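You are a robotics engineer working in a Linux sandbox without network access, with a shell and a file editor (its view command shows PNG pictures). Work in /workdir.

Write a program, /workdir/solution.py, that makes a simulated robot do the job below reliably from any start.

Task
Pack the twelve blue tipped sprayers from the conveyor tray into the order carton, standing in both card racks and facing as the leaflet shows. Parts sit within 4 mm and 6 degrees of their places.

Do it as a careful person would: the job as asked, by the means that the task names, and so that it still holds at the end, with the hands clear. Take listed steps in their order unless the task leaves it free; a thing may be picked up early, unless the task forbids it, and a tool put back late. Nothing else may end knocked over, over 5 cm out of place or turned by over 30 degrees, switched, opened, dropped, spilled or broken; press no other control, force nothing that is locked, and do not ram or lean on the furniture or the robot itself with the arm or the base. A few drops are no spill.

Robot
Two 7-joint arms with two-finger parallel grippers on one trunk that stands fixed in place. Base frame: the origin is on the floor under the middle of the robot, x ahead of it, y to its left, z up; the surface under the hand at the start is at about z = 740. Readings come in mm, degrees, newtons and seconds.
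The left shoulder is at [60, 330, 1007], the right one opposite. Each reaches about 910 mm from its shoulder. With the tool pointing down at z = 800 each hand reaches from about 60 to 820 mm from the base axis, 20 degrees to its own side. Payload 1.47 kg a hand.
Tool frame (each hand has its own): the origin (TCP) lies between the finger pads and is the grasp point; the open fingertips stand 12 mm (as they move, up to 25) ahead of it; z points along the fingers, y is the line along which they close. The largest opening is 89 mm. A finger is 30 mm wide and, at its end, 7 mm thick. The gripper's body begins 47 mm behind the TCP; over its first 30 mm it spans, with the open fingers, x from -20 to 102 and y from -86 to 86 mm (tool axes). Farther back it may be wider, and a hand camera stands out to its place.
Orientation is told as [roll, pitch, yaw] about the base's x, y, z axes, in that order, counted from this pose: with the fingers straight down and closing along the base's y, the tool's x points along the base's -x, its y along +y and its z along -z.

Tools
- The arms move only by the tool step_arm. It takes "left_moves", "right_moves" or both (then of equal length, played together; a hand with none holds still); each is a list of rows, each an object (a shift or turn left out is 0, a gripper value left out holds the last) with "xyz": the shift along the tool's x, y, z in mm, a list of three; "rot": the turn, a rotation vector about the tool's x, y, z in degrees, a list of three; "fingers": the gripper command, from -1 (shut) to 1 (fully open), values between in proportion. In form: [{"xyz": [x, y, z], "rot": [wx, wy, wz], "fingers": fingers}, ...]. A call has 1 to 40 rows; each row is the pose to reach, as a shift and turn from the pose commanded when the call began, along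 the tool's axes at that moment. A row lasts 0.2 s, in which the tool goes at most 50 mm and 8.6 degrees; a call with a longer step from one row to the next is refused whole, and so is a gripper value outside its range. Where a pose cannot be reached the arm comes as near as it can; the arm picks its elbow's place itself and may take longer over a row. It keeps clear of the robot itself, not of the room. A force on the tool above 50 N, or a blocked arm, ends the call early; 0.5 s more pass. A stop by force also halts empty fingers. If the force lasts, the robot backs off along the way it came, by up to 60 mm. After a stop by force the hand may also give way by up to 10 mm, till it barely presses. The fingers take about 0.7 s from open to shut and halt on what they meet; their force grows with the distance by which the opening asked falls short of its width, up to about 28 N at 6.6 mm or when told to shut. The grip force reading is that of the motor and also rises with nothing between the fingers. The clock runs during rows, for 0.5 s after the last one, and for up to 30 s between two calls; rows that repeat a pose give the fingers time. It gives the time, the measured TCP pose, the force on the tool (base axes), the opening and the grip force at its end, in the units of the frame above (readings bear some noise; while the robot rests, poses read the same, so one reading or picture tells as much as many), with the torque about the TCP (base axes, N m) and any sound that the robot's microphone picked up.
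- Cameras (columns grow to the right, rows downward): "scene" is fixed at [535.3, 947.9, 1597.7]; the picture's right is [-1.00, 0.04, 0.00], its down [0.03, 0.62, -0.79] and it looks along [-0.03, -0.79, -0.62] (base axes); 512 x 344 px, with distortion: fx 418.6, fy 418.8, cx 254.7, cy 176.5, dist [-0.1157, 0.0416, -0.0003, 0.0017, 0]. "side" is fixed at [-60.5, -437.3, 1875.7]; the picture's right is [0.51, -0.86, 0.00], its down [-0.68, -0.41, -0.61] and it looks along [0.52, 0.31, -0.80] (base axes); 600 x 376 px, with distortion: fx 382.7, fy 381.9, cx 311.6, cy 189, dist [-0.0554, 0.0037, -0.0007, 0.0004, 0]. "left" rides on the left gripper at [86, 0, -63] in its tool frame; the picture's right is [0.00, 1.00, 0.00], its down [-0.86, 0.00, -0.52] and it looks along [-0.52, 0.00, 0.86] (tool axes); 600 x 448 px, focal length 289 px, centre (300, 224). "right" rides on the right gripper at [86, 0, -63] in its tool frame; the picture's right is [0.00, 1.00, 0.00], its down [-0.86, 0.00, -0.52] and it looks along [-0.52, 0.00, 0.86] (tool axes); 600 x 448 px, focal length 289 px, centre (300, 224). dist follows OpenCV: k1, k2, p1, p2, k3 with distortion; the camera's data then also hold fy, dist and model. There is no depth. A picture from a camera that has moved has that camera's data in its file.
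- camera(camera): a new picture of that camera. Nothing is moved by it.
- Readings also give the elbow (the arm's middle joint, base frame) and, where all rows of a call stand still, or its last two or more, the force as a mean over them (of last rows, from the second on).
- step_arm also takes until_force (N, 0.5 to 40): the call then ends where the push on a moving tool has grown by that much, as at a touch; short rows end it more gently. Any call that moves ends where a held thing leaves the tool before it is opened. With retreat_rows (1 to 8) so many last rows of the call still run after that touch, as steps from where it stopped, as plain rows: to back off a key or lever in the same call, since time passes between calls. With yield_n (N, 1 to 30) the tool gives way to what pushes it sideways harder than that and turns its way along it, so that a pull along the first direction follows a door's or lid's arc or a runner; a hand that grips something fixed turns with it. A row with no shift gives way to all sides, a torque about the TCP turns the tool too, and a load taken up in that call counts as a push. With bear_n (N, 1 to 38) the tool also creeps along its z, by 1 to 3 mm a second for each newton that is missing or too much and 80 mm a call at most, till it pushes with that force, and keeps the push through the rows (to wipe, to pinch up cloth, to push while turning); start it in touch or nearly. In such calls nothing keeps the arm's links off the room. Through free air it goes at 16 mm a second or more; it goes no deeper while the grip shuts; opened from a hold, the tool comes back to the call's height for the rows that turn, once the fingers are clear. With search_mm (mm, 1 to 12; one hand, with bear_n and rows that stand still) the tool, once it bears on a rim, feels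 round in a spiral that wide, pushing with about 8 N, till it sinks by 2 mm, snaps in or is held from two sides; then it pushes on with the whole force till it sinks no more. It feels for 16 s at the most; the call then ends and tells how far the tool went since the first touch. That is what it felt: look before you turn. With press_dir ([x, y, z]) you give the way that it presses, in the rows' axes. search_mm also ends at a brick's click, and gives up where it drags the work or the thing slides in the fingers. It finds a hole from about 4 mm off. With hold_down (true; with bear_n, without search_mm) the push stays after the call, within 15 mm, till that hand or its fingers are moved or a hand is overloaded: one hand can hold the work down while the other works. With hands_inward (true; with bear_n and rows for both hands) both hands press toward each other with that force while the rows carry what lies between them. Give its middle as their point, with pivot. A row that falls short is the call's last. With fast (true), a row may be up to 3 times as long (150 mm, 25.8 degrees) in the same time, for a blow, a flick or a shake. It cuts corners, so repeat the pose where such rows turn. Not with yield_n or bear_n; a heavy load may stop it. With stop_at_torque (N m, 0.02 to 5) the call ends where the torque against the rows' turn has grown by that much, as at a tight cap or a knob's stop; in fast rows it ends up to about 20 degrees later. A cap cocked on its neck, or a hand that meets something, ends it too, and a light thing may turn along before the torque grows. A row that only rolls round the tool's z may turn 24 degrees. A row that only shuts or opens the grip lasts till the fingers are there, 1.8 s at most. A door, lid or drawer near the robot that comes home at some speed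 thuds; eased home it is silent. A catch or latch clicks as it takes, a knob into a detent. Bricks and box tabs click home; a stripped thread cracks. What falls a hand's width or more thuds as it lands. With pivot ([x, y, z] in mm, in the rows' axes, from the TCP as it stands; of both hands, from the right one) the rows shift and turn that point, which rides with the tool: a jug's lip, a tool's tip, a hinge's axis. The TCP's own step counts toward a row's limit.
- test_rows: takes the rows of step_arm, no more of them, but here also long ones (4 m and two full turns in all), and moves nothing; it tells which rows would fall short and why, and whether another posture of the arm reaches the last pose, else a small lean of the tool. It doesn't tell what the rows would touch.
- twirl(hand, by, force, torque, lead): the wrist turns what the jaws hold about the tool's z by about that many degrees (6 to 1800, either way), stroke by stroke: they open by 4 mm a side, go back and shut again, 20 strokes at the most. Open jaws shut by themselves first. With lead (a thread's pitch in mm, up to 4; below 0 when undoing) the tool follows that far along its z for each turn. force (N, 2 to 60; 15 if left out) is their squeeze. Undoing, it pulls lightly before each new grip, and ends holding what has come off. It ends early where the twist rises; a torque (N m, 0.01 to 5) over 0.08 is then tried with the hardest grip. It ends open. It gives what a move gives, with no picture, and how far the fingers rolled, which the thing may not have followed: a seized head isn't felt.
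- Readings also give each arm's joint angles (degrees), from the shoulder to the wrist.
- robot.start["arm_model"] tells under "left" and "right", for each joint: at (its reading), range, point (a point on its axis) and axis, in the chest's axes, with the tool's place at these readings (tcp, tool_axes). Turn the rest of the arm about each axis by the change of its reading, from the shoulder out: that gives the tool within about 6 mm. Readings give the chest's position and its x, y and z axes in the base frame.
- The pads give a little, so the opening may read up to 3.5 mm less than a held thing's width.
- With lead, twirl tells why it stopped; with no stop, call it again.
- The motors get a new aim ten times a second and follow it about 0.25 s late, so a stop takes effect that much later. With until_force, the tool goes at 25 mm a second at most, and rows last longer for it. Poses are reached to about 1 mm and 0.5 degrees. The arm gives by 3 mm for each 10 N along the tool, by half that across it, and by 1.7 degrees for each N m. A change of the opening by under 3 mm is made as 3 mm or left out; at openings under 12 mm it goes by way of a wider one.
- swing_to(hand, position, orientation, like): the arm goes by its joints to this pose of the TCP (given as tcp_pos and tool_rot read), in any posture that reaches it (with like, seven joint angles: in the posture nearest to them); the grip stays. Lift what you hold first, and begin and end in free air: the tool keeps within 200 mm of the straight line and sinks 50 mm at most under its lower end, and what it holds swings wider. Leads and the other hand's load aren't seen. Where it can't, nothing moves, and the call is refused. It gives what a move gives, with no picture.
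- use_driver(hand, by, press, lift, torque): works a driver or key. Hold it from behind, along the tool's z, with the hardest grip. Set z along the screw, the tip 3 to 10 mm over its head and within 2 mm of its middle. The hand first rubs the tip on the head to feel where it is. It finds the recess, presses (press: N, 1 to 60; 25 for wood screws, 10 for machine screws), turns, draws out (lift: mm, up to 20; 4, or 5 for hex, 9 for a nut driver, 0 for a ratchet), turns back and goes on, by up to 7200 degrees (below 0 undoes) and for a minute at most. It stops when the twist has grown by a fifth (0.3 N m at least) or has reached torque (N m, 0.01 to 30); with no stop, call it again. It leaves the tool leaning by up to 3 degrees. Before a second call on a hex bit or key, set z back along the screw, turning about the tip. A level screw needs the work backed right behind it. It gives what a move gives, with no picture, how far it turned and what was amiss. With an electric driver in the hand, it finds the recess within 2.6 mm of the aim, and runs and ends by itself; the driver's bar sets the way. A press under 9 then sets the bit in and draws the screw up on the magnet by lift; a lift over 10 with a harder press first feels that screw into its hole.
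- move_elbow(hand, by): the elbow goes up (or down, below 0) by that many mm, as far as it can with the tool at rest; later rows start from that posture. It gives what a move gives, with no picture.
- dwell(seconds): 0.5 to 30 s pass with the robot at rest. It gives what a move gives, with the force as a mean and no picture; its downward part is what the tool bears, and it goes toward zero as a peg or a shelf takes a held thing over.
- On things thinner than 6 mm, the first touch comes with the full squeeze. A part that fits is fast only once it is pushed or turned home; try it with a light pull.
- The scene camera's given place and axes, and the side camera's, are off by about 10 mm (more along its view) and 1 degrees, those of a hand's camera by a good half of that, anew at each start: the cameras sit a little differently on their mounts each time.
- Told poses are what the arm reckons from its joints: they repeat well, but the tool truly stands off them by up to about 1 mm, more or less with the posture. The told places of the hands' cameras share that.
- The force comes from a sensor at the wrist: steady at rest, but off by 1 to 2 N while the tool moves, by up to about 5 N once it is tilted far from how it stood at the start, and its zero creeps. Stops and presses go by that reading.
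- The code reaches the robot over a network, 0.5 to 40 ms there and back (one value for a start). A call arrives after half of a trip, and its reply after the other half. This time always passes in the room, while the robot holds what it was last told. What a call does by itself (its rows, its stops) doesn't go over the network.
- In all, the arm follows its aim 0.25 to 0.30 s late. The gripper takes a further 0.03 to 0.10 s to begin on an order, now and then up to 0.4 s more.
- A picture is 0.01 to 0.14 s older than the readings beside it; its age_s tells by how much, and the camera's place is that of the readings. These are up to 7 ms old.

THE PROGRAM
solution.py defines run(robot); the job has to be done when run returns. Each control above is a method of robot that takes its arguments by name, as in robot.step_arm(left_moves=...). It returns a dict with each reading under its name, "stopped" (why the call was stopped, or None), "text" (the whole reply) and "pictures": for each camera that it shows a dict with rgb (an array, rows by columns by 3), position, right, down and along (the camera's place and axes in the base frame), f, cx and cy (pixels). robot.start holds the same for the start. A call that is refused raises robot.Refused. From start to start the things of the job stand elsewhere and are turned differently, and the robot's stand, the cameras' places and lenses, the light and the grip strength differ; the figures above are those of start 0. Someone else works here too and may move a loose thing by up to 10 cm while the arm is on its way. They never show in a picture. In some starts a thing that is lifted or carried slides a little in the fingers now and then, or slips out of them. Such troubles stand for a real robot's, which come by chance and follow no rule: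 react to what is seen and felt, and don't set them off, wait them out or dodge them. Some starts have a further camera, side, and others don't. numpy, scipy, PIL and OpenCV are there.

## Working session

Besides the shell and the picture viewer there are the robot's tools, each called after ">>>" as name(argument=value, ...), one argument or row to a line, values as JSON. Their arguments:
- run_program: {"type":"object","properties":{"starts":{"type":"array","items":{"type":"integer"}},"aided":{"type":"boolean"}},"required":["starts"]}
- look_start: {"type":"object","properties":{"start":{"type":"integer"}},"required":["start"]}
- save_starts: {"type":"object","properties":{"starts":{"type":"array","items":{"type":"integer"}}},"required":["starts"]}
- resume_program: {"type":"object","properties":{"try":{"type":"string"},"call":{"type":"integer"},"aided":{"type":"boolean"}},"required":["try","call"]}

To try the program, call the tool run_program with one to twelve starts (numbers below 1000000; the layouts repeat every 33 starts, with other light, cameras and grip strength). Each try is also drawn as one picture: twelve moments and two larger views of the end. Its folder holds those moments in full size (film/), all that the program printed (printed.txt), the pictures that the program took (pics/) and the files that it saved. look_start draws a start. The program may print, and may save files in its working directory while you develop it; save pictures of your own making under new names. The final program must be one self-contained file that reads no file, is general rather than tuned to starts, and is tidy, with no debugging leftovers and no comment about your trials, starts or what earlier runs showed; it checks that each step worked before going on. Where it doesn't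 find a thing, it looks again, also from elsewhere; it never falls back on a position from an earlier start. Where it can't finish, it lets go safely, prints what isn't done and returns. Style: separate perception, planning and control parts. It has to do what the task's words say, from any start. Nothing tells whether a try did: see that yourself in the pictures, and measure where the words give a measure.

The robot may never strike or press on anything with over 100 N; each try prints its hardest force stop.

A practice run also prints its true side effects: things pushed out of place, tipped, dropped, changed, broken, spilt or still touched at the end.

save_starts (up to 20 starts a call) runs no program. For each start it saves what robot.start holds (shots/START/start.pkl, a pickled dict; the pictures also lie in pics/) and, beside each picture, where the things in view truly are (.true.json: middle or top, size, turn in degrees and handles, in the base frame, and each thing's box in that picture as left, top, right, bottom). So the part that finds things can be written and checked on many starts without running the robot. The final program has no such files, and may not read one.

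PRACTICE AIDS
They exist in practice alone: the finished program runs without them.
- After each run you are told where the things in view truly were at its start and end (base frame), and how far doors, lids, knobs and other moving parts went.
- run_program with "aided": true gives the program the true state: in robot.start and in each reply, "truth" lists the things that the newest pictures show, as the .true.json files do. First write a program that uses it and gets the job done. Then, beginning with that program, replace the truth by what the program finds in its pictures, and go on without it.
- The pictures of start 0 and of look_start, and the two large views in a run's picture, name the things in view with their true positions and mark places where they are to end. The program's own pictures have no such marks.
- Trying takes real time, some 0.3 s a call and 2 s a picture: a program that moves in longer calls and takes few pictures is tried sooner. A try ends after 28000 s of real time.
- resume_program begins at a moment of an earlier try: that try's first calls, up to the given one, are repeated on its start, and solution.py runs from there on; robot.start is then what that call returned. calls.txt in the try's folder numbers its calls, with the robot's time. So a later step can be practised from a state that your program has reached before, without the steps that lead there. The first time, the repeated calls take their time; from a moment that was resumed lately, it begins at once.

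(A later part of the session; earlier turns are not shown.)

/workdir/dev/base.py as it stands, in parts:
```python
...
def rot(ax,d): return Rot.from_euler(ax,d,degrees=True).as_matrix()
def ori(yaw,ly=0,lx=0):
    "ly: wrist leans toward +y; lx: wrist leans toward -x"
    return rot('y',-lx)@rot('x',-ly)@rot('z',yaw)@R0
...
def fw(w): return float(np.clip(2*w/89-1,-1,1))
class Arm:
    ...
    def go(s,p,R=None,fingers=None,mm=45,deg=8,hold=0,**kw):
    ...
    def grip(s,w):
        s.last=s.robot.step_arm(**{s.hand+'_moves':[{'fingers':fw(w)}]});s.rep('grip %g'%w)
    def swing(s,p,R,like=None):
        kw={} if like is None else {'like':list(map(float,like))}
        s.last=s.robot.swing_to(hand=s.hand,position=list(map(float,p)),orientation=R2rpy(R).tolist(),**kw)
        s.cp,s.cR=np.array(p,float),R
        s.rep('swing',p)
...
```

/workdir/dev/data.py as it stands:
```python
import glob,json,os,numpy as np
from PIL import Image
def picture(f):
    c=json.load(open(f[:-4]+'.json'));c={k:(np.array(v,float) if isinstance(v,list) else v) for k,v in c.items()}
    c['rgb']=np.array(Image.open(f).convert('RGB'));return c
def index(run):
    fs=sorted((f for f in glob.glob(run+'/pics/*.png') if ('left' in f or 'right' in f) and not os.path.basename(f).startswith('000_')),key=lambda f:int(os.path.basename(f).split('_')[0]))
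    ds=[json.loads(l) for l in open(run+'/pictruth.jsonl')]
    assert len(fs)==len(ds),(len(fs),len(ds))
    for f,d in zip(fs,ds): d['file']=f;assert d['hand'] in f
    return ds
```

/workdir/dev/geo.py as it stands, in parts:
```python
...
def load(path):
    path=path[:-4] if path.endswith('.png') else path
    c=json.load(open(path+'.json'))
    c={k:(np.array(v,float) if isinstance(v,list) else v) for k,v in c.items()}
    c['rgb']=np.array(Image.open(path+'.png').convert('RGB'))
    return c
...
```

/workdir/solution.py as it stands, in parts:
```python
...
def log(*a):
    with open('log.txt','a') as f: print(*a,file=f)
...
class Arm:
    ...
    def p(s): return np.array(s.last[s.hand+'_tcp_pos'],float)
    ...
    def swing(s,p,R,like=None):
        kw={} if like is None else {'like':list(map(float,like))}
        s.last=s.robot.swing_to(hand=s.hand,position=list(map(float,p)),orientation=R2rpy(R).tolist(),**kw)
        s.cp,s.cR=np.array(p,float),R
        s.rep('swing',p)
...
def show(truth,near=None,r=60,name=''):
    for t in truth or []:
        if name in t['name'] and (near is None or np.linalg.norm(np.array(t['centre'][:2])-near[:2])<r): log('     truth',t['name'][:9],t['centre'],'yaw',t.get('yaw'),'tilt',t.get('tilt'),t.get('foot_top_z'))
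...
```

View /tmp/m.png

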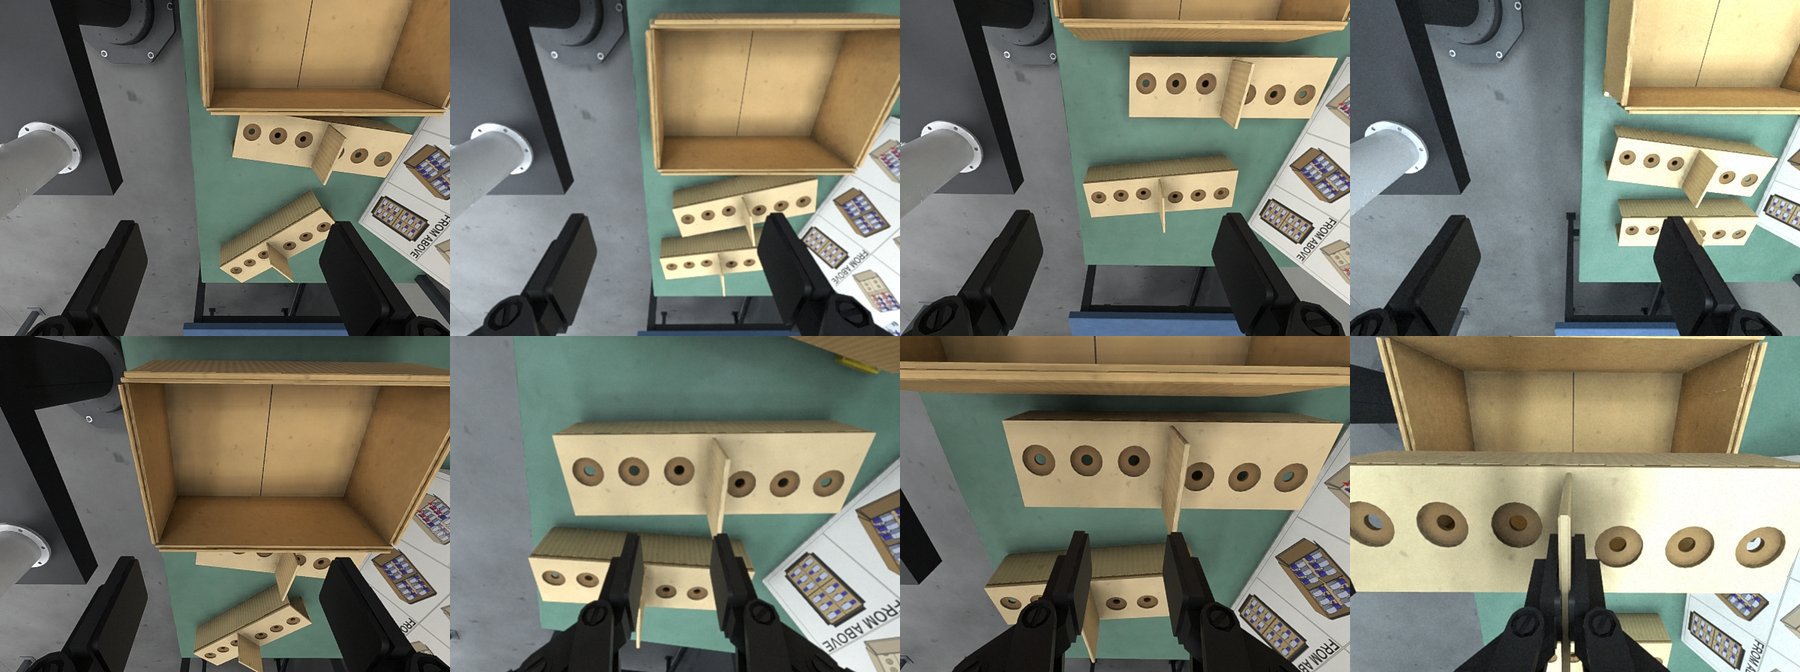

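```bash
mkdir -p /workdir/src; cd /workdir; cat > src/a_head.py <<'E'
"""Packs twelve blue tipped sprayers into the order carton, as the leaflet shows.

The two card racks go into the carton side by side; six sprayers then stand in the far half with
their tips to the robot's left, and six in the near half with their tips to its right.

Lengths are in mm and angles in degrees. A pose is a 4 x 4 matrix in the robot's base frame.
"""
import itertools

import cv2
import numpy as np
from scipy import ndimage
from scipy.spatial.transform import Rotation

# ======================================================================================
# Shapes of the things and of the robot
# ======================================================================================

TABLE_Z = 740.0
TRAY_DECK_Z = 850.0

# Carton: origin in the middle of its floor, x along its length.
CARTON_FLOOR_Z = 746.0
CARTON_HALF = (161.0, 97.5)
CARTON_WALL_HEIGHT = (139.0, 146.0)          # end walls, side walls

# Rack: origin in the middle of its deck, x along its length. A card tab stands across the middle.
RACK_HEIGHT = 74.0
RACK_HALF = (158.0, 47.0)
RACK_SLOT_Y = 48.5
TAB_HEIGHT = 64.0
HOLES = np.array([[-131, 8, 0], [-82.5, 8, 0], [-34, 8, 0],
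                  [34, -8, 0], [82.5, -8, 0], [131, -8, 0]], float)
RECESS_RADIUS = 16.3
RECESS_DEPTH = 4.0

# Sprayer: origin in the middle of the collar's foot, x toward the tip.
# Head and nozzle are given by their cross sections: x, half width, bottom, top.
HEAD = np.array([[-31, 11, 28, 57], [-23, 14, 23, 63], [5, 14.5, 23, 62], [19, 12, 33, 57]], float)
NOZZLE = np.array([[19, 8.7, 34, 52], [44, 8.7, 34, 52], [46, 7, 36, 50]], float)
COLLAR_RADIUS = 15.0
TUBE_LENGTH = 62.0

# Robot.
SHOULDER = {"left": np.array([60.0, 330.0, 1007.0]), "right": np.array([60.0, -330.0, 1007.0])}
FULL_OPENING = 89.0


# ======================================================================================
# Geometry
# ======================================================================================

def shift(x=0.0, y=0.0, z=0.0):
    pose = np.eye(4)
    pose[:3, 3] = x, y, z
    return pose


def twist(vector):
    """The pose given by a shift and a rotation vector."""
    pose = shift(*vector[:3])
    pose[:3, :3] = cv2.Rodrigues(np.radians(np.asarray(vector[3:6], float)))[0]
    return pose


def turn(axis, angle):
    return twist([0, 0, 0] + [angle * (axis == name) for name in "xyz"])


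def upright(x, y, z, yaw=0.0):
    return shift(x, y, z) @ turn("z", yaw)


def inverse(pose):
    return np.linalg.inv(pose)


def carry(pose, points):
    """Points moved by a pose, or by each of a stack of poses."""
    points = np.asarray(points, float)
    moved = points @ np.swapaxes(pose[..., :3, :3], -1, -2)
    return moved + (pose[..., None, :3, 3] if points.ndim > 1 else pose[..., :3, 3])


def wrap(angle, period=360.0):
    return (angle + period / 2) % period - period / 2


def yaw_of(pose):
    return np.degrees(np.arctan2(pose[1, 0], pose[0, 0]))


def tilt_of(pose):
    return np.degrees(np.arccos(np.clip(pose[2, 2], -1, 1)))


def gap(a, b):
    """Distance and angle between two poses."""
    step = inverse(a) @ b
    return np.linalg.norm(step[:3, 3]), np.degrees(Rotation.from_matrix(step[:3, :3]).magnitude())


def flat_distance(a, b):
    return np.hypot(*(a[:2, 3] - b[:2, 3]))


def unit(vectors):
    return vectors / np.maximum(np.linalg.norm(vectors, axis=-1, keepdims=True), 1e-9)


def span(reach, step):
    """Values from -reach to reach."""
    count = int(round(reach / step))
    return np.arange(-count, count + 1) * float(step)


E
cat > src/b_vision.py <<'E'
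# ======================================================================================
# Perception: pictures and outlines
# ======================================================================================

CAMERA_IN_TOOL = np.array([[0.0, -0.8568, -0.5157, 86.0], [1.0, 0.0, 0.0, 0.0],
                           [0.0, -0.5157, 0.8568, -63.0], [0.0, 0.0, 0.0, 1.0]])


def sample(image, pixels):
    """Values of an image between its pixels."""
    flat = (pixels.reshape(-1, 2) - 0.5).astype(np.float32)
    padded = np.pad(flat, ((0, -len(flat) % 1024 or 1024), (0, 0))).reshape(-1, 1024, 2)
    values = cv2.remap(image, padded, None, cv2.INTER_LINEAR, borderMode=cv2.BORDER_REPLICATE)
    return values.reshape((-1,) + image.shape[2:])[:len(flat)].reshape(pixels.shape[:-1] + image.shape[2:])


def ramp(values, low, high):
    return np.clip((values - low) / (high - low), 0, 1)


def boxed(low, high):
    """A box as the planes (normal, offset) that bound it."""
    return np.vstack([np.c_[np.eye(3), high], np.c_[-np.eye(3), -np.asarray(low, float)]])


def hidden_by(solids, points, eye):
    """Which points lie behind one of these convex solids, seen from the eye."""
    solids = np.asarray(solids)
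    outside = np.einsum("spk,nk->nsp", solids[..., :3], points) - solids[..., 3]
    closing = np.einsum("spk,nk->nsp", solids[..., :3], unit(eye - points))
    crossing = -outside / np.where(np.abs(closing) < 1e-9, 1e-9, closing)
    enter = np.where(closing <= -1e-9, crossing, 0.0).max(axis=2)
    leave = np.where(closing > -1e-9, crossing, np.inf).min(axis=2)
    far = np.linalg.norm(eye - points, axis=1)[:, None]
    return (np.minimum(leave, far) - np.maximum(enter, 0.0) > 0.5).any(axis=1)


class View:
    """One picture of a hand camera. `mount` is the camera's true place against its told one."""

    def __init__(self, picture, opening, mount):
        self.told = np.eye(4)
        axes = np.column_stack([picture["right"], picture["down"], picture["along"]])
        self.told[:3, :3] = Rotation.from_matrix(axes).as_matrix()
        self.told[:3, 3] = picture["position"]
        self.tool = self.told @ inverse(CAMERA_IN_TOOL)
        self.mount = mount
        self.opening = opening
        self.focal = picture["f"]
        self.centre = np.array([picture["cx"], picture["cy"]], float)
        rgb = cv2.GaussianBlur(np.asarray(picture["rgb"], np.float32), (0, 0), 0.6)
        self.size = np.array(rgb.shape[1::-1])
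        red, green, blue = cv2.split(rgb)
        self.layers = {"colour": rgb / 255, "light": np.log(rgb.mean(axis=2) + 15),
                       "blue": (blue - (red + green) / 2) / 255}
        self.blue = (ramp((blue - np.maximum(red, green)) / (blue + 12), 0.22, 0.34)
                     * ramp((red - green) / (blue + 12), -0.16, -0.08))
        self.white = (ramp(rgb.min(axis=2), 60, 130) * (1 - self.blue)
                      * ramp((blue - np.maximum(red, green)) / (blue + 12), -0.2, -0.08))

    @property
    def camera(self):
        return self.told @ self.mount

    def pixels(self, points):
        """Where points that are given in the camera's frame show."""
        return points[..., :2] / np.maximum(points[..., 2:], 1.0) * self.focal + self.centre

    def project(self, points):
        return self.pixels(carry(inverse(self.camera), points))

    def inside(self, pixels, margin=3):
        return ((pixels > margin) & (pixels < self.size - margin)).all(axis=-1)

    def behind_fingers(self, points):
        half = self.opening / 2 + 1.5
        solids = []
        for side in (1, -1):
            for x, outer, z in ((16, 14, (-26, 19)), (15, 36, (-60, -13))):
                low, high = sorted((side * half, side * (half + outer)))
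                solids.append(boxed([-x, low, z[0]], [x, high, z[1]]))
        to_tool = inverse(self.tool)
        return hidden_by(solids, carry(to_tool, points), (to_tool @ self.camera)[:3, 3])

    def shows(self, points):
        return self.inside(self.project(points)) & ~self.behind_fingers(points)

    def from_above(self, image, xs, ys, z):
        """An image as it would look from straight above, if all lay at the height z."""
        grid = np.stack(np.broadcast_arrays(xs[:, None], ys[None, :], z), axis=-1)
        pixels = self.project(grid.reshape(-1, 3)).reshape(len(xs), len(ys), 2)
        return sample(image, pixels), self.inside(pixels)


class Outline:
    """Points on the edges of a thing, in its own frame, as one view may show them.

    `sides` point to the side of each edge where the layer is higher; the layer "colour" takes any
    change of colour as an edge.
    """
    WEAKEST = {"light": 0.06, "blue": 0.05, "colour": 0.05}

    def __init__(self, view, layer, points, tangents, sides):
        self.view, self.layer = view, layer
        self.points, self.tangents, self.sides = points, tangents, sides
        self.normals = self.marks = self.found = None

    def keep(self, chosen):
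        return Outline(self.view, self.layer, self.points[chosen], self.tangents[chosen], self.sides[chosen])

    def in_picture(self, to_camera):
        """Pixels of the points, and the edges' normals there."""
        pixels, ahead, beside = (self.view.pixels(carry(to_camera, self.points + step))
                                 for step in (0.0, self.tangents, self.sides))
        normals = unit(ahead - pixels)[..., ::-1] * [1, -1]
        flip = np.where((normals * (beside - pixels)).sum(axis=-1) < 0, -1, 1)
        return pixels, normals * flip[..., None]

    def strength(self, change):
        return np.linalg.norm(change, axis=-1) / np.sqrt(2) if self.layer == "colour" else change

    def contrast(self, to_cameras, width):
        """For each of many poses, how well each point lies on an edge, from -1 to 1."""
        pixels, normals = self.in_picture(to_cameras)
        image = self.view.layers[self.layer]
        change = sample(image, pixels + width * normals) - sample(image, pixels - width * normals)
        return np.clip(self.strength(change) / (4 * self.WEAKEST[self.layer]), -1, 1) * self.view.inside(pixels)

    def search(self, to_camera, reach):
        """Marks the strongest edge within `reach` pixels of each point."""
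        pixels, self.normals = self.in_picture(to_camera)
        steps = span(reach + 1.5, 0.5)
        line = pixels[:, None] + steps[:, None] * self.normals[:, None]
        along = self.normals[:, None, ::-1] * [1, -1]
        profile = sum(sample(self.view.layers[self.layer], line + k * along) for k in (-1, 0, 1)) / 3
        edge = self.strength(profile[:, 4:] - profile[:, :-4])
        steps = steps[2:-2]
        peak = (edge[:, 1:-1] >= edge[:, :-2]) & (edge[:, 1:-1] > edge[:, 2:])
        worth = peak * edge[:, 1:-1] / (1 + (steps[1:-1] / reach) ** 2)
        rows, best = np.arange(len(edge)), worth.argmax(axis=1) + 1
        before, top, after = (edge[rows, best + k] for k in (-1, 0, 1))
        fine = np.clip((before - after) / np.minimum(before - 2 * top + after, -1e-9) / 2, -1, 1)
        self.marks = pixels + (steps[best] + fine / 2)[:, None] * self.normals
        self.found = peak[rows, best - 1] & (top > self.WEAKEST[self.layer]) & self.view.inside(self.marks)

    def misses(self, to_camera):
        """Distances in pixels between the points and their marks."""
        return ((self.view.pixels(carry(to_camera, self.points)) - self.marks) * self.normals).sum(axis=1)


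def solve_marks(outlines, to_cameras, values, spread, scale, rounds=3):
    """Robust least squares: the values for which to_cameras(values) lays the outlines on their marks.

    `spread` is how far each value is expected to lie from zero. Also gives the share of points that fit.
    """
    def misses(trial):
        return np.concatenate([outline.misses(pose) for outline, pose in zip(outlines, to_cameras(trial))])

    found = np.concatenate([outline.found for outline in outlines])
    prior = np.diag(1 / np.square(spread))
    for _ in range(rounds):
        now = misses(values)
        slope = np.column_stack([(misses(values + 0.01 * step) - now) / 0.01 for step in np.eye(len(values))])
        weighted = slope.T * found / (1 + (now / scale) ** 2) * 4
        values = values - np.linalg.solve(weighted @ slope + prior, weighted @ now + prior @ values)
    return values, np.mean(found & (np.abs(misses(values)) < 0.8))


def fit_pose(outlines, guess, spread, reaches, pivot=(0, 0, 0)):
    """Lays the outlines of one thing on the pictures' edges. Gives its pose and the share that fits.

    `spread` is the guess's uncertainty along and about the thing's own axes through the pivot.
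    """
    outlines = [outline for outline in outlines if len(outline.points)]
    if sum(len(outline.points) for outline in outlines) < 12:
        return guess, 0.0
    before, after = guess @ shift(*pivot), inverse(shift(*pivot))
    cameras = [inverse(outline.view.camera) @ before for outline in outlines]

    def to_cameras(trial):
        step = twist(trial) @ after
        return [camera @ step for camera in cameras]

    values, share = np.zeros(6), 0.0
    for reach in reaches:
        for outline, pose in zip(outlines, to_cameras(values)):
            outline.search(pose, reach)
        values, share = solve_marks(outlines, to_cameras, values, np.maximum(spread, 1e-3), max(0.35, reach / 4))
    return before @ twist(values) @ after, share


def peaks(score, least, apart):
    """Indices of the local maxima of a map, best first."""
    rows, columns = np.nonzero((score >= least) & (score == ndimage.maximum_filter(score, apart)))
    order = np.argsort(-score[rows, columns])
    return rows[order], columns[order]


def line_points(start, end, step, margin=1.0):
    """Evenly spaced points on a line, and its direction at each."""
    start, end = np.asarray(start, float), np.asarray(end, float)
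    length = np.linalg.norm(end - start)
    count = max(1, int(round((length - 2 * margin) / step)))
    places = margin + (np.arange(count) + 0.5) / count * (length - 2 * margin)
    direction = (end - start) / length
    return start + places[:, None] * direction, np.tile(direction, (count, 1))


# ======================================================================================
# Perception: racks, carton and the cameras' mounts
# ======================================================================================

ON_A_LEVEL = (5, 5, 0, 0, 0, 3)


def hole_outline(view, rack, holes=range(6)):
    """The rims of a rack's recesses, as far as the view shows them."""
    angles = np.radians(np.arange(0, 360, 10))
    out = np.column_stack([np.cos(angles), np.sin(angles), 0 * angles])
    sides = np.tile(out, (len(holes), 1))
    points = np.repeat(HOLES[list(holes)], len(out), axis=0) + RECESS_RADIUS * sides
    outline = Outline(view, "light", points, np.cross([0, 0, 1], sides), sides)
    tab = boxed([-3, -RACK_HALF[1], 0], [3, RACK_HALF[1], TAB_HEIGHT + 2])
    eye = (inverse(rack) @ view.camera)[:3, 3]
    return outline.keep(view.shows(carry(rack, points)) & ~hidden_by([tab], points, eye))


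def find_holes(view, deck_z):
    """Middles of the dark round recesses that the view shows at this height."""
    xs, ys = np.arange(250, 1000, 2.0), np.arange(-900, 500, 2.0)
    light, seen = view.from_above(view.layers["light"], xs, ys, deck_z)
    radius = np.hypot(*np.meshgrid(span(24, 2), span(24, 2)))
    means, variance = [], 0.002
    for low, high in ((9, 14), (19, 23)):
        ring = ((radius >= low) & (radius <= high)).astype(np.float32)
        ring /= ring.sum()
        means.append(cv2.filter2D(light, -1, ring))
        variance = variance + cv2.filter2D(light * light, -1, ring) - means[-1] ** 2
    score = (means[1] - means[0]) / np.sqrt(np.maximum(variance, 0.002))
    rows, columns = peaks(score * ndimage.minimum_filter(seen, 15), 0.9, 15)
    return np.column_stack([xs[rows], ys[columns]])[:40]


def match_holes(holes, deck_z):
    """The rack pose that explains most of the holes, and which holes these are."""
    best, pose, used = 0.0, None, []
    for i, j in itertools.permutations(range(len(holes)), 2):
        seen = holes[j] - holes[i]
        for a, b in ((0, 5), (0, 4), (1, 4), (0, 3)):
            model = (HOLES[b] - HOLES[a])[:2]
            if abs(np.hypot(*seen) / np.hypot(*model) - 1) > 0.06:
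                continue
            yaw = np.degrees(np.arctan2(seen[1], seen[0]) - np.arctan2(model[1], model[0]))
            trial = upright(*(holes[i] + holes[j]) / 2, deck_z, yaw) @ shift(*-(HOLES[a] + HOLES[b]) / 2)
            distances = np.linalg.norm(carry(trial, HOLES)[:, None, :2] - holes, axis=2)
            near = distances.min(axis=1) < 8
            worth = near.sum() - distances.min(axis=1)[near].mean() / 10
            if near.sum() >= 4 and worth > best:
                best, pose, used = worth, trial, distances.argmin(axis=1)[near]
    return pose, used


def find_racks(view, deck_z, spread=ON_A_LEVEL):
    """Poses and outlines of the empty racks whose decks lie at this height."""
    holes, racks = find_holes(view, deck_z), []
    while True:
        guess, used = match_holes(holes, deck_z)
        if guess is None:
            return racks
        holes = np.delete(holes, used, axis=0)
        guess = upright(*guess[:3, 3], wrap(yaw_of(guess), 180))
        outline = hole_outline(view, guess)
        pose, share = fit_pose([outline], guess, spread, (5, 4, 2.5, 1.5, 1.5))
        if share > 0.55 and share * len(outline.points) > 90:
            racks.append((pose, outline))


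def find_mount(views, deck_z):
    """A hand camera's true place against its told one, from racks seen from several sides."""
    racks, outlines, owners = [], [], []
    for view in views:
        for pose, outline in find_racks(view, deck_z, (8, 8, 8, 1, 1, 3)):
            known = [k for k, rack in enumerate(racks)
                     if flat_distance(rack, pose) < 45 and abs(wrap(yaw_of(rack) - yaw_of(pose))) < 5]
            if not known:
                racks.append(upright(*pose[:2, 3], deck_z, yaw_of(pose)))
            owners.append(known[0] if known else len(racks) - 1)
            outlines.append(outline)
    if not owners or np.bincount(owners).max() < 4:
        return None

    def to_cameras(values):
        poses = [rack @ upright(x, y, 0, yaw) for rack, (x, y, yaw) in zip(racks, values[6:].reshape(-1, 3))]
        back = inverse(twist(values[:6]))
        return [back @ inverse(outline.view.told) @ poses[k] for outline, k in zip(outlines, owners)]

    spread = np.array([5, 5, 5, 0.6, 0.6, 0.6] + [20, 20, 3] * len(racks))
    values, share = np.zeros(len(spread)), 0.0
    for scale in (10, 3, 1, 0.6):
        values, share = solve_marks(outlines, to_cameras, values, spread, scale)
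    return twist(values[:6]) if share > 0.55 else None


def carton_outline(view):
    """The upper and lower edges of the carton's inner walls, which are darker than rim and floor."""
    parts = []
    for axis, side in itertools.product((0, 1), (1, -1)):
        out, along = side * np.eye(3)[axis], np.eye(3)[1 - axis]
        for height, lighter in ((0.0, -out), (CARTON_WALL_HEIGHT[axis], out)):
            middle = out * CARTON_HALF[axis] + [0, 0, height]
            reach = along * CARTON_HALF[1 - axis]
            points, tangents = line_points(middle - reach, middle + reach, 8, 10)
            parts.append((points, tangents, np.tile(lighter, (len(points), 1))))
    return Outline(view, "light", *map(np.vstack, zip(*parts)))


def spot_carton(view, xs, ys, width):
    """The place among xs and ys where the carton's outline fits best, and how well."""
    outline = carton_outline(view)
    outline = outline.keep(slice(None, None, 3))
    back = inverse(view.camera)
    scores = np.array([outline.contrast(np.array([back @ shift(x, y, CARTON_FLOOR_Z) for y in ys]), width).mean(axis=1)
                       for x in xs])
    row, column = np.unravel_index(scores.argmax(), scores.shape)
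    return shift(xs[row], ys[column], CARTON_FLOOR_Z), scores.max()


def fit_carton(view, near):
    """The empty carton's pose from a view from right above it, or None."""
    guess, _ = spot_carton(view, near[0, 3] + span(24, 1.5), near[1, 3] + span(24, 1.5), 1.5)
    outline = carton_outline(view)
    pose, share = fit_pose([outline.keep(view.shows(carry(guess, outline.points)))], guess,
                           (3, 3, 0, 0, 0, 1), (2.5, 2, 1.5, 1.5))
    return pose if share > 0.45 else None


E
cat > src/c_sprayer.py <<'E'
# ======================================================================================
# Perception: sprayers
# ======================================================================================

class Loft:
    """A body made of rectangular cross sections along x: its convex pieces and its edges."""

    def __init__(self, sections):
        rings = [np.array([[x, w, top], [x, w, low], [x, -w, low], [x, -w, top]]) for x, w, low, top in sections]
        caps = np.array([[-1.0, 0, 0], [1.0, 0, 0]])
        faces = [unit(np.cross(b - a, np.roll(a, -1, axis=0) - a)) * -1 for a, b in zip(rings, rings[1:])]
        self.solids = [np.vstack([np.c_[normals, (normals * a).sum(axis=1)], np.c_[caps, [-a[0, 0], b[0, 0]]]])
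                       for normals, a, b in zip(faces, rings, rings[1:])]
        edges = [(a[k], b[k], normals[k - 1], normals[k])
                 for normals, a, b in zip(faces, rings, rings[1:]) for k in range(4)]
        around = [np.tile(caps[0], (4, 1))] + faces + [np.tile(caps[1], (4, 1))]
        edges += [(ring[k], ring[(k + 1) % 4], around[i][k], around[i + 1][k])
                  for i, ring in enumerate(rings) for k in range(4)]
        parts = []
        for start, end, first, second in edges:
            points, tangents = line_points(start, end, 1.5, 0.8)
            parts.append((points, tangents, np.tile(first, (len(points), 1)), np.tile(second, (len(points), 1))))
        self.points, self.tangents, self.first, self.second = map(np.vstack, zip(*parts))
        self.top = np.array([[x, share * np.interp(x, sections[:, 0], sections[:, 1]),
                              np.interp(x, sections[:, 0], sections[:, 3])]
                             for x in np.linspace(sections[0, 0] + 4, sections[-1, 0] - 3, 8)
                             for share in (-0.75, 0, 0.75)])

    def outline(self, view, layer, eye, up):
        """The contour as seen from the eye or, given the way up, the rim of the faces that the light falls on."""
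        sight = unit(eye - self.points)
        facing = [(normals * sight).sum(axis=1) > 0 for normals in (self.first, self.second)]
        if up is not None:
            facing = [faces & (normals @ up > 0.6) for faces, normals in zip(facing, (self.first, self.second))]
        inward = -unit(self.first + self.second)
        return Outline(view, layer, self.points, self.tangents, inward).keep(facing[0] != facing[1])


HEAD_LOFT, NOZZLE_LOFT = Loft(HEAD), Loft(NOZZLE)
HEAD_MIDDLE = (0.0, 0.0, 55.0)


def sprayer_outlines(view, pose):
    """The contour of a sprayer's nozzle and the rim of its head's upper face."""
    eye = (inverse(pose) @ view.camera)[:3, 3]
    nozzle = NOZZLE_LOFT.outline(view, "blue", eye, None)
    outlines = [nozzle.keep(nozzle.points[:, 0] > NOZZLE[0, 0] + 1), HEAD_LOFT.outline(view, "colour", eye, pose[2, :3])]
    solids = HEAD_LOFT.solids + NOZZLE_LOFT.solids
    return [outline.keep(view.shows(carry(pose, outline.points)) & ~hidden_by(solids, outline.points, eye))
            for outline in outlines]


def sprayer_colours(view, poses):
    """For each of many poses, how blue the nozzle's top and how white the head's top is, from 0 to 1."""
    to_cameras = inverse(view.camera) @ poses
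    shares = []
    for image, loft in ((view.blue, NOZZLE_LOFT), (view.white, HEAD_LOFT)):
        pixels = view.pixels(carry(to_cameras, loft.top))
        shares.append((sample(image, pixels) * view.inside(pixels)).mean(axis=-1))
    return shares


def best_sprayer(view, poses, width):
    """Of many poses that are turned much alike, the one that fits best, and its score."""
    outlines = [outline.keep(slice(None, None, 2)) for outline in sprayer_outlines(view, poses[len(poses) // 2])]
    to_cameras = inverse(view.camera) @ poses
    score = sum(sprayer_colours(view, poses))
    for outline in outlines:
        if len(outline.points):
            score = score + outline.contrast(to_cameras, width).mean(axis=1)
    return poses[score.argmax()], score.max()


def refine_sprayer(view, guess, spread):
    """A sprayer's exact pose near the guess, and how well it fits, from 0 to 1."""
    pose, _ = fit_pose(sprayer_outlines(view, guess), guess, spread, (4, 3, 2), HEAD_MIDDLE)
    pose, share = fit_pose(sprayer_outlines(view, pose), pose, spread, (2, 1.5, 1.5), HEAD_MIDDLE)
    return pose, min(share, *sprayer_colours(view, pose))


E
cat > build.py <<'E'
import glob,sys
src=''.join(open(f).read() for f in sorted(glob.glob('/workdir/src/*.py'))).rstrip()+'\n'
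open('/workdir/core.py','w').write(src)
if len(sys.argv)>1: open('/workdir/solution.py','w').write(src+''.join('\n\n'+open(f).read() for f in sys.argv[1:] if f!='final'))
E
python build.py; cat > dev/t_mount.py <<'E'
import sys,time; sys.path[:0]=['.','dev']
from core import *; from data import *
np.set_printoptions(precision=2,suppress=True,linewidth=170)
# camera in tool check
d=index('runs/010_start9')
for e in d[10:16]:
    v=View(picture(e['file']),40,np.eye(4));T=np.eye(4);T[:3,:3]=e['R'];T[:3,3]=e['p'];print(np.round((inverse(T)@v.told)[:3].ravel(),4))
for h in ('left','right'):
    vs=[View(picture(f),40,np.eye(4)) for f in sorted(glob.glob('runs/006*/pics/*_%s.png'%h))[-8:-1]]
    t=time.time();m=find_mount(vs,820);print(h,time.time()-t,m[:3,3],Rotation.from_matrix(m[:3,:3]).as_rotvec(degrees=True))
    for v in vs:
        v.mount=m;print([(p[:2,3].round(1).tolist(),round(yaw_of(p),1)) for p,o in find_racks(v,820)])
print(Loft(HEAD).solids[1])
E
python dev/t_mount.py
```

```text
[ -0.    -0.86  -0.52  87.55   1.     0.    -0.    -0.16   0.    -0.52   0.86 -63.44]
[ -0.    -0.86  -0.52  87.42   1.    -0.     0.     0.11  -0.    -0.52   0.86 -63.28]
[ -0.    -0.86  -0.52  87.22   1.     0.    -0.    -0.42   0.    -0.52   0.86 -63.61]
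[  0.    -0.86  -0.52  86.72   1.    -0.     0.     0.62  -0.    -0.52   0.86 -63.95]
[ -0.    -0.86  -0.52  86.31   1.    -0.     0.     0.98  -0.    -0.52   0.86 -63.47]
[  0.    -0.86  -0.52  86.62   1.     0.     0.     0.7    0.    -0.52   0.86 -63.43]
left 0.8510379791259766 [-1.3  -3.89 -3.  ] [-0.5  -0.6   0.38]
[([684.3, -2.3], np.float64(-0.1)), ([684.4, -100.7], np.float64(-0.0))]
[([684.5, -100.4], np.float64(-0.0)), ([684.4, -2.1], np.float64(-0.0))]
[([519.0, 13.3], np.float64(0.2))]
[([684.4, -100.4], np.float64(-0.1)), ([684.3, -2.1], np.float64(-0.1))]
[([684.5, -2.3], np.float64(-0.1))]
[([684.4, -100.3], np.float64(-0.0)), ([684.2, -2.1], np.float64(-0.1))]
[]
right 0.7287533283233643 [ -1.4   -0.42 -10.75] [-0.04 -0.63  0.02]
[([684.9, -100.9], np.float64(-0.2)), ([685.1, -2.7], np.float64(-0.2))]
[([685.1, -2.5], np.float64(-0.2)), ([684.9, -100.7], np.float64(-0.2))]
[]
[([684.8, -100.9], np.float64(-0.2)), ([685.1, -2.7], np.float64(-0.3))]
[([685.1, -2.6], np.float64(-0.2)), ([684.8, -101.0], np.float64(-0.2))]
[([685.2, -2.5], np.float64(-0.2)), ([685.0, -100.8], np.float64(-0.2))]
[([519.9, -84.2], np.float64(-0.2))]
[[  0.02  -1.    -0.   -14.41]
 [ -0.    -0.     1.    23.  ]
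 [  0.02   1.    -0.   -14.41]
 [ -0.04   0.    -1.   -62.14]
 [ -1.     0.     0.    23.  ]
 [  1.     0.     0.     5.  ]]
```

```bash
cd /workdir; python - <<'E'
import re
s=open('src/c_sprayer.py').read().replace("np.roll(a, -1, axis=0) - a)) * -1 for","np.roll(a, -1, axis=0) - a)) for");open('src/c_sprayer.py','w').write(s)
s=open('src/b_vision.py').read()
s=s.replace('''def find_holes(view, deck_z):''','''def holes_matched(outline, rack):
    """The holes of which most of the rim lies on its marks."""
    fits = outline.found & (np.abs(outline.misses(inverse(outline.view.camera) @ rack)) < 0.8)
    owners = np.abs(outline.points[fits, :1] - HOLES[:, 0]).argmin(axis=1)
    return np.flatnonzero(np.bincount(owners, minlength=len(HOLES)) >= 20)


def find_holes(view, deck_z):''')
s=s.replace('''        if share > 0.55 and share * len(outline.points) > 90:''','''        if share > 0.5 and len(holes_matched(outline, pose)) >= 4:''')
open('src/b_vision.py','w').write(s)
E
python build.py; python - <<'E'
import sys,pickle; sys.path[:0]=['.','dev']
from core import *
np.set_printoptions(precision=4,suppress=True,linewidth=170)
L=[]
for k in range(20):
    s=pickle.load(open(f'shots/{k}/start.pkl','rb'))
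    for h in ('left','right'):
        T=np.eye(4);T[:3,:3]=Rotation.from_euler('xyz',s[h+'_tool_rot'],degrees=True).as_matrix()@np.diag([-1,1,-1.]);T[:3,3]=s[h+'_tcp_pos']
        L.append(inverse(T)@View(s['pictures'][h],0,np.eye(4)).told)
L=np.array(L);print(L.mean(0)[:3],L.std(0)[:3],sep='\n'); print(s['text'][-900:])
E
```

```text
[[ -0.0001  -0.8559  -0.5171  86.0983]
 [  1.       0.      -0.0002  -0.0715]
 [  0.0002  -0.5171   0.8559 -63.7214]]
[[0.0013 0.0005 0.0008 0.4228]
 [0.     0.0012 0.001  0.5493]
 [0.0009 0.0008 0.0005 0.2847]]
t: 0.0
left_tcp_pos: [384.1, 257.9, 1112.5]
left_tool_rot: [0.0, -0.1, 0.1]
left_force: [0.0, 0.0, 0.0]
left_wrist_torque: [0.0, 0.0, 0.0]
left_opening: 88.8
left_gripper_force: 0.0
left_joint angles: [84.0, -46.7, -42.9, 116.7, -30.3, 99.6, -134.0]
left_elbow: [76.0, 519.9, 1236.0]
right_tcp_pos: [365.4, -141.5, 1145.5]
right_tool_rot: [0.0, 0.0, 0.0]
right_force: [0.0, 0.0, 0.0]
right_wrist_torque: [0.0, 0.0, 0.0]
right_opening: 88.8
right_gripper_force: 0.0
right_joint angles: [57.7, -22.7, -19.3, 108.3, -7.4, 93.2, -140.7]
right_elbow: [39.0, -396.0, 1296.2]
chest position: [-0.1, -0.1, 1006.9]
chest axes: [[1.0, 0.0004, 0.0], [-0.0004, 1.0, 0.0], [0.0, 0.0, 1.0]]
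```

```bash
cd /workdir; python - <<'E'
s=open('src/b_vision.py').read()
s=s.replace('''CAMERA_IN_TOOL = np.array([[0.0, -0.8568, -0.5157, 86.0], [1.0, 0.0, 0.0, 0.0],
                           [0.0, -0.5157, 0.8568, -63.0], [0.0, 0.0, 0.0, 1.0]])


''','''
''').replace("def __init__(self, picture, opening, mount):","def __init__(self, picture, tool, opening, mount):").replace("self.tool = self.told @ inverse(CAMERA_IN_TOOL)","self.tool = tool").replace("======\n\n\ndef sample","======\n\ndef sample")
open('src/b_vision.py','w').write(s)
s=open('src/a_head.py').read()
s=s.replace("FULL_OPENING = 89.0\n","FULL_OPENING = 89.0\nCAMERA_IN_TOOL = np.array([[0.0, -0.856, -0.517, 86.0], [1.0, 0.0, 0.0, 0.0],\n                           [0.0, -0.517, 0.856, -63.5], [0.0, 0.0, 0.0, 1.0]])\n")
open('src/a_head.py','w').write(s)
E
python build.py
cat >> dev/data.py <<'E'
def view(f,opening=40,mount=np.eye(4)):
    import core
    v=core.View(picture(f),None,opening,mount);v.tool=v.told@core.inverse(core.CAMERA_IN_TOOL);return v
E
cat > /tmp/r.py <<'E'
import json
def G(psi,g=25): return rot('z',psi-90)@ori(-90,-g)
def pic(a,tag):
    a.last=a.robot.dwell(seconds=1);a.pic()
    with open('pictruth.jsonl','a') as f: print(json.dumps({'hand':a.hand,'tag':tag,'p':a.p.tolist(),'R':a.R.tolist(),'op':a.last[a.hand+'_opening'],'truth':a.truth}),file=f)
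def run(robot):
    l=Arm(robot,'left')
    l.swing([480,400,1100],G(-90),[0,-5,-10,105,25,75,-95])
    l.go([620,270,1040],G(-90),fingers=fw(41));pic(l,'a')
    sp=sorted((t['centre'] for t in l.truth if 'blue' in t['name']));log(sp)
    c=np.array(sp[0]);x,y=c[0]+80,c[1]+87
    for p,R in [([x,y+20,950],G(-90)),([x-50,y+70,945],G(-90,10)),([x+20,y-40,945],G(-90,0)),([x,y,950],G(-45)),([x-40,y,950],G(0)),([x-60,y-50,945],G(0,0)),([x,y,950],G(45)),([x,y-20,950],G(90,10)),([x,y,1000],G(0))]:
        l.go(p,R);pic(l,'b')
    t=min((t for t in l.truth if 'blue' in t['name']),key=lambda t:np.linalg.norm(np.array(t['centre'])-[x+30,y+87,850]))
    o=np.array(t['centre'])-rot('z',t['yaw'])@[8,0,0];P=o+rot('z',t['yaw'])@[-7,0,58]
    l.go(P+[0,0,100],G(t['yaw']));pic(l,'pre');l.go(P+[0,0,40]);pic(l,'pre');l.go(P,mm=10);pic(l,'open');l.grip(0);pic(l,'grip')
    l.go(P+[0,0,30]);pic(l,'up');l.go(P,mm=10);l.grip(41);l.go(P+[0,0,100])
E
cat dev/base.py /tmp/r.py > solution.py
```

```text
(no output)
```

>>> run_program(
  starts=[14],
  aided=true,
)

```text
start 14: the program ran to its end; ended at 58 s after 49 calls; force stops 0; side effects: none; picture: runs/011_start14/film.png
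truly, at the start (base frame, mm): card rack middle [698.0, -289.0, 809.0], turned -91.0 degrees; blue tipped short sprayer middle [564.0, 339.0, 850.0], turned -94.0 degrees; blue tipped short sprayer middle [620.0, 339.0, 850.0], turned -87.0 degrees; blue tipped short sprayer middle [730.0, 339.0, 850.0], turned -91.0 degrees; blue tipped short sprayer middle [785.0, 339.0, 850.0], turned -93.0 degrees; blue tipped short sprayer middle [620.0, 252.0, 850.0], turned -88.0 degrees; blue tipped short sprayer middle [675.0, 252.0, 850.0], turned -90.0 degrees; card rack middle [716.0, -444.0, 809.0], turned -96.0 degrees; blue tipped short sprayer middle [730.0, 252.0, 850.0], turned -92.0 degrees; blue tipped short sprayer middle [784.0, 252.0, 850.0], turned -94.0 degrees; blue tipped short sprayer middle [565.0, 165.0, 850.0], turned -87.0 degrees; blue tipped short sprayer middle [620.0, 165.0, 850.0], turned -89.0 degrees; blue tipped short sprayer middle [675.0, 165.0, 850.0], turned -91.0 degrees; blue tipped short sprayer middle [786.0, 165.0, 850.0], turned -86.0 degrees; order carton near flap middle [512.0, -50.0, 837.0], turned to 172.0 degrees (shut -90.0, open 172.0); order carton right flap middle [685.0, -160.0, 842.0], turned to 172.0 degrees (shut -90.0, open 172.0)
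truly, at the end (base frame, mm): card rack middle [698.0, -289.0, 809.0], turned -91.0 degrees; blue tipped short sprayer middle [564.0, 339.0, 850.0], turned -94.0 degrees; blue tipped short sprayer middle [620.0, 339.0, 850.0], turned -87.0 degrees; blue tipped short sprayer middle [730.0, 339.0, 850.0], turned -91.0 degrees; blue tipped short sprayer middle [785.0, 339.0, 850.0], turned -93.0 degrees; blue tipped short sprayer middle [620.0, 252.0, 850.0], turned -88.0 degrees; blue tipped short sprayer middle [675.0, 252.0, 850.0], turned -90.0 degrees; card rack middle [716.0, -444.0, 809.0], turned -96.0 degrees; blue tipped short sprayer middle [730.0, 252.0, 850.0], turned -92.0 degrees; blue tipped short sprayer middle [784.0, 252.0, 850.0], turned -94.0 degrees; blue tipped short sprayer middle [565.0, 165.0, 850.0], turned -87.0 degrees; blue tipped short sprayer middle [620.0, 165.0, 850.0], turned -89.0 degrees; blue tipped short sprayer middle [675.0, 165.0, 850.0], turned -91.0 degrees; blue tipped short sprayer middle [786.0, 165.0, 850.0], turned -86.0 degrees; red tipped short sprayer middle [675.0, 339.0, 850.0], turned -89.0 degrees; green tipped short sprayer middle [566.0, 252.0, 850.0], turned -86.0 degrees
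truly, parts that move: order carton near flap turns from -90 (shut) to 172 (open) degrees: 172 at the start, 172 to 172 on the way, 172 at the end; order carton right flap turns from -90 (shut) to 172 (open) degrees: 172 at the start, 172 to 172 on the way, 172 at the end
```

```bash
cd /workdir; cat > dev/draw.py <<'E'
import numpy as np,cv2
from PIL import Image
import core
def overlay(rgb,sets,s=2,box=None):
    "sets: list of (pixels Nx2,colour)"
    box=box or (0,0,rgb.shape[1],rgb.shape[0])
    im=cv2.resize(np.ascontiguousarray(rgb[box[1]:box[3],box[0]:box[2]]),None,fx=s,fy=s,interpolation=cv2.INTER_CUBIC)
    for px,c in sets:
        for u,v in (np.asarray(px).reshape(-1,2)-box[:2])*s-.5:
            if abs(u)<9999 and abs(v)<9999: cv2.circle(im,(int(u*16),int(v*16)),14,c,-1,cv2.LINE_AA,4)
    return im
def save(ims,cols,f='/tmp/m.png'):
    w=max(i.shape[1] for i in ims);h=max(i.shape[0] for i in ims);M=np.zeros((h*((len(ims)+cols-1)//cols),w*cols,3),np.uint8)
    for k,i in enumerate(ims): M[k//cols*h:k//cols*h+i.shape[0],k%cols*w:k%cols*w+i.shape[1]]=i
    Image.fromarray(M).save(f)
E
cat > dev/model_ba.py <<'E'
import sys,time; sys.path[:0]=['.','dev']
from core import *; from data import *; import draw
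np.set_printoptions(precision=2,suppress=True,linewidth=170)
M0=twist([-1.3,-3.89,-3,-.5,-.6,.38])
D=[d for d in index('runs/011_start14') if d['tag'] not in('up',)]
V=[view(d['file'],d['op'],M0) for d in D]
tr={tuple(t['centre']):t for d in D[:-1] for t in d['truth'] if 'tipped' in t['name']}
tr=[t for t in tr.values()];P0=[upright(*t['centre'],t['yaw'])@shift(-8,0,0) for t in tr];print(len(P0))
def verts(S): return np.array([[[x,w,t],[x,w,l],[x,-w,l],[x,-w,t]] for x,w,l,t in S]).reshape(-1,3)
def edges(n): return [(4*i+k,4*i+4+k) for i in range(n-1) for k in range(4)]+[(4*i+k,4*i+(k+1)%4) for i in range(n) for k in range(4)]
def bary(P,S):
    Vv=verts(S);E=np.array(edges(len(S)));A,B=Vv[E[:,0]],Vv[E[:,1]];d=B-A
    t=np.clip(((P[:,None]-A)*d).sum(2)/(d*d).sum(1),0,1);k=np.linalg.norm(A+t[...,None]*d-P[:,None],axis=2).argmin(1)
    t=t[np.arange(len(P)),k];W=np.zeros((len(P),len(Vv)));W[np.arange(len(P)),E[k,0]]=1-t;W[np.arange(len(P)),E[k,1]]=t;return W
nh,nn=HEAD.size,NOZZLE.size;o1=nh+nn;o2=o1+6;o3=o2+3*len(P0)
x=np.zeros(o3+3*len(V));sp=np.r_[[2]*o1,[.7]*3,[.1]*3,[.3]*(3*len(P0)),[.4]*(3*len(V))]
def un(x):
    H=HEAD+x[:nh].reshape(-1,4);N=NOZZLE+x[nh:o1].reshape(-1,4);N[0,0]=H[-1,0]
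    m=M0@twist(x[o1:o2]);P=[p@upright(a,b,0,c) for p,(a,b,c) in zip(P0,x[o2:o3].reshape(-1,3))]
    C=[inverse(shift(*e)@v.told@m) for v,e in zip(V,x[o3:].reshape(-1,3))];return H,N,P,C
for reach in (6,5,4,3,3,2,2,1.5,1.5):
    H,N,P,C=un(x);LH,LN=Loft(H),Loft(N);obs=[]
    for vi,v in enumerate(V):
        E=inverse(C[vi])
        for pi,p in enumerate(P):
            if D[vi]['tag']=='grip' and flat_distance(p,v.tool)<30: continue
            eye=(inverse(p)@E)[:3,3]
            if np.linalg.norm(eye-[0,0,55])>230: continue
            for L,S,lay,up in ((LH,H,'colour',np.array([0,0,1.])),(LH,H,'colour',None),(LN,N,'blue',None),(LN,N,'colour',np.array([0,0,1.]))):
                if L is LN and 'blue' not in tr[pi]['name']: continue
                o=L.outline(v,lay,eye,up)
                if L is LN: o=o.keep(o.points[:,0]>N[0,0]+1)
                if L is LN and up is not None: o=o.keep(o.points[:,0]<N[1,0]-1)
                if L is LH and up is None: o=o.keep(o.points[:,2]<52)
                W=carry(p,o.points);ok=v.shows(W)
                for q in P:
                    if flat_distance(p,q)<130: ok&=~hidden_by(LH.solids+LN.solids,carry(inverse(q),W),(inverse(q)@E)[:3,3])
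                o=o.keep(ok)
                if len(o.points): o.search(C[vi]@p,reach);obs.append((o,vi,pi,L is LH,bary(o.points,S)))
    def res(x):
        H,N,P,C=un(x);vh,vn=verts(H),verts(N);r=[]
        for o,vi,pi,h,W in obs: o.points=W@(vh if h else vn);r.append(o.misses(C[vi]@P[pi]))
        return np.concatenate(r)
    f=np.concatenate([o[0].found for o in obs]);r=res(x);J=np.column_stack([(res(x+.01*e)-r)/.01 for e in np.eye(len(x))])
    for k in range(6):
        w=f/(1+(r/max(.3,reach/4))**2);Pr=np.diag(1/sp**2);dx=-np.linalg.solve(J.T@(w[:,None]*J)+Pr,J.T@(w*r)+Pr@x);x=x+dx;r=r+J@dx
    r=res(x);print(reach,len(r),f.mean().round(2),np.median(abs(r[f])).round(3),(abs(r[f])<.8).mean().round(2))
H,N,P,C=un(x);print(H,N,x[o1:o2],x[o3:].reshape(-1,3).T,x[o2:o3].reshape(-1,3).T,sep='\n')
ims=[]
for vi in (1,3,5,7):
    S=[]
    for o,v2,pi,h,W in obs:
        if v2==vi: px=o.view.pixels(carry(C[vi]@P[pi],o.points));g=o.found&(abs(o.misses(C[vi]@P[pi]))<.8);S+=[(px[g],(0,200,0)),(px[~g],(255,0,0))]
    ims.append(draw.overlay(picture(D[vi]['file'])['rgb'],S,1.5))
draw.save(ims,2)
E
time python dev/model_ba.py
```

```text
14
6 11929 0.94 0.428 0.7
5 11732 0.94 0.392 0.74
4 11603 0.94 0.372 0.76
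3 11828 0.92 0.354 0.78
3 11857 0.92 0.353 0.78
2 11907 0.88 0.319 0.81
2 11955 0.88 0.319 0.81
1.5 11903 0.85 0.296 0.84
1.5 11953 0.84 0.295 0.84
[[-30.17  11.07  28.69  57.75]
 [-21.71  13.45  24.07  62.49]
 [  3.52  14.18  10.48  61.18]
 [ 17.23  11.13  34.94  58.34]]
[[17.23  8.56 36.87 53.44]
 [43.48  8.93 36.51 53.84]
 [46.18  6.63 37.06 51.64]]
[-0.07 -0.29  0.36 -0.   -0.06 -0.14]
[[ 0.    0.27  0.09  0.07  0.02  0.19  0.22  0.47  0.71  0.24  0.21  0.31  0.28  0.29]
 [ 0.    0.35  0.15  0.08  0.35 -0.08 -0.19 -0.22 -0.06 -0.28 -0.04 -0.02 -0.03 -0.01]
 [ 0.   -0.11 -0.07  0.05 -0.01 -0.    0.08  0.06  0.01  0.07 -0.08 -0.03 -0.07 -0.02]]
[[-0.07 -0.08 -0.18 -0.18  0.18  0.1   0.05 -0.02  0.13 -0.01  0.07  0.    0.12 -0.14]
 [ 0.09  0.13 -0.34 -0.55  0.03 -0.17 -0.42  0.22 -0.03  0.01  0.02  0.   -0.84 -0.08]
 [ 0.09  0.08  0.08 -0.01  0.22  0.04  0.01 -0.04  0.    0.   -0.    0.   -0.06 -0.22]]
real	0m12.095s
user	0m13.251s
sys	0m0.204s
```

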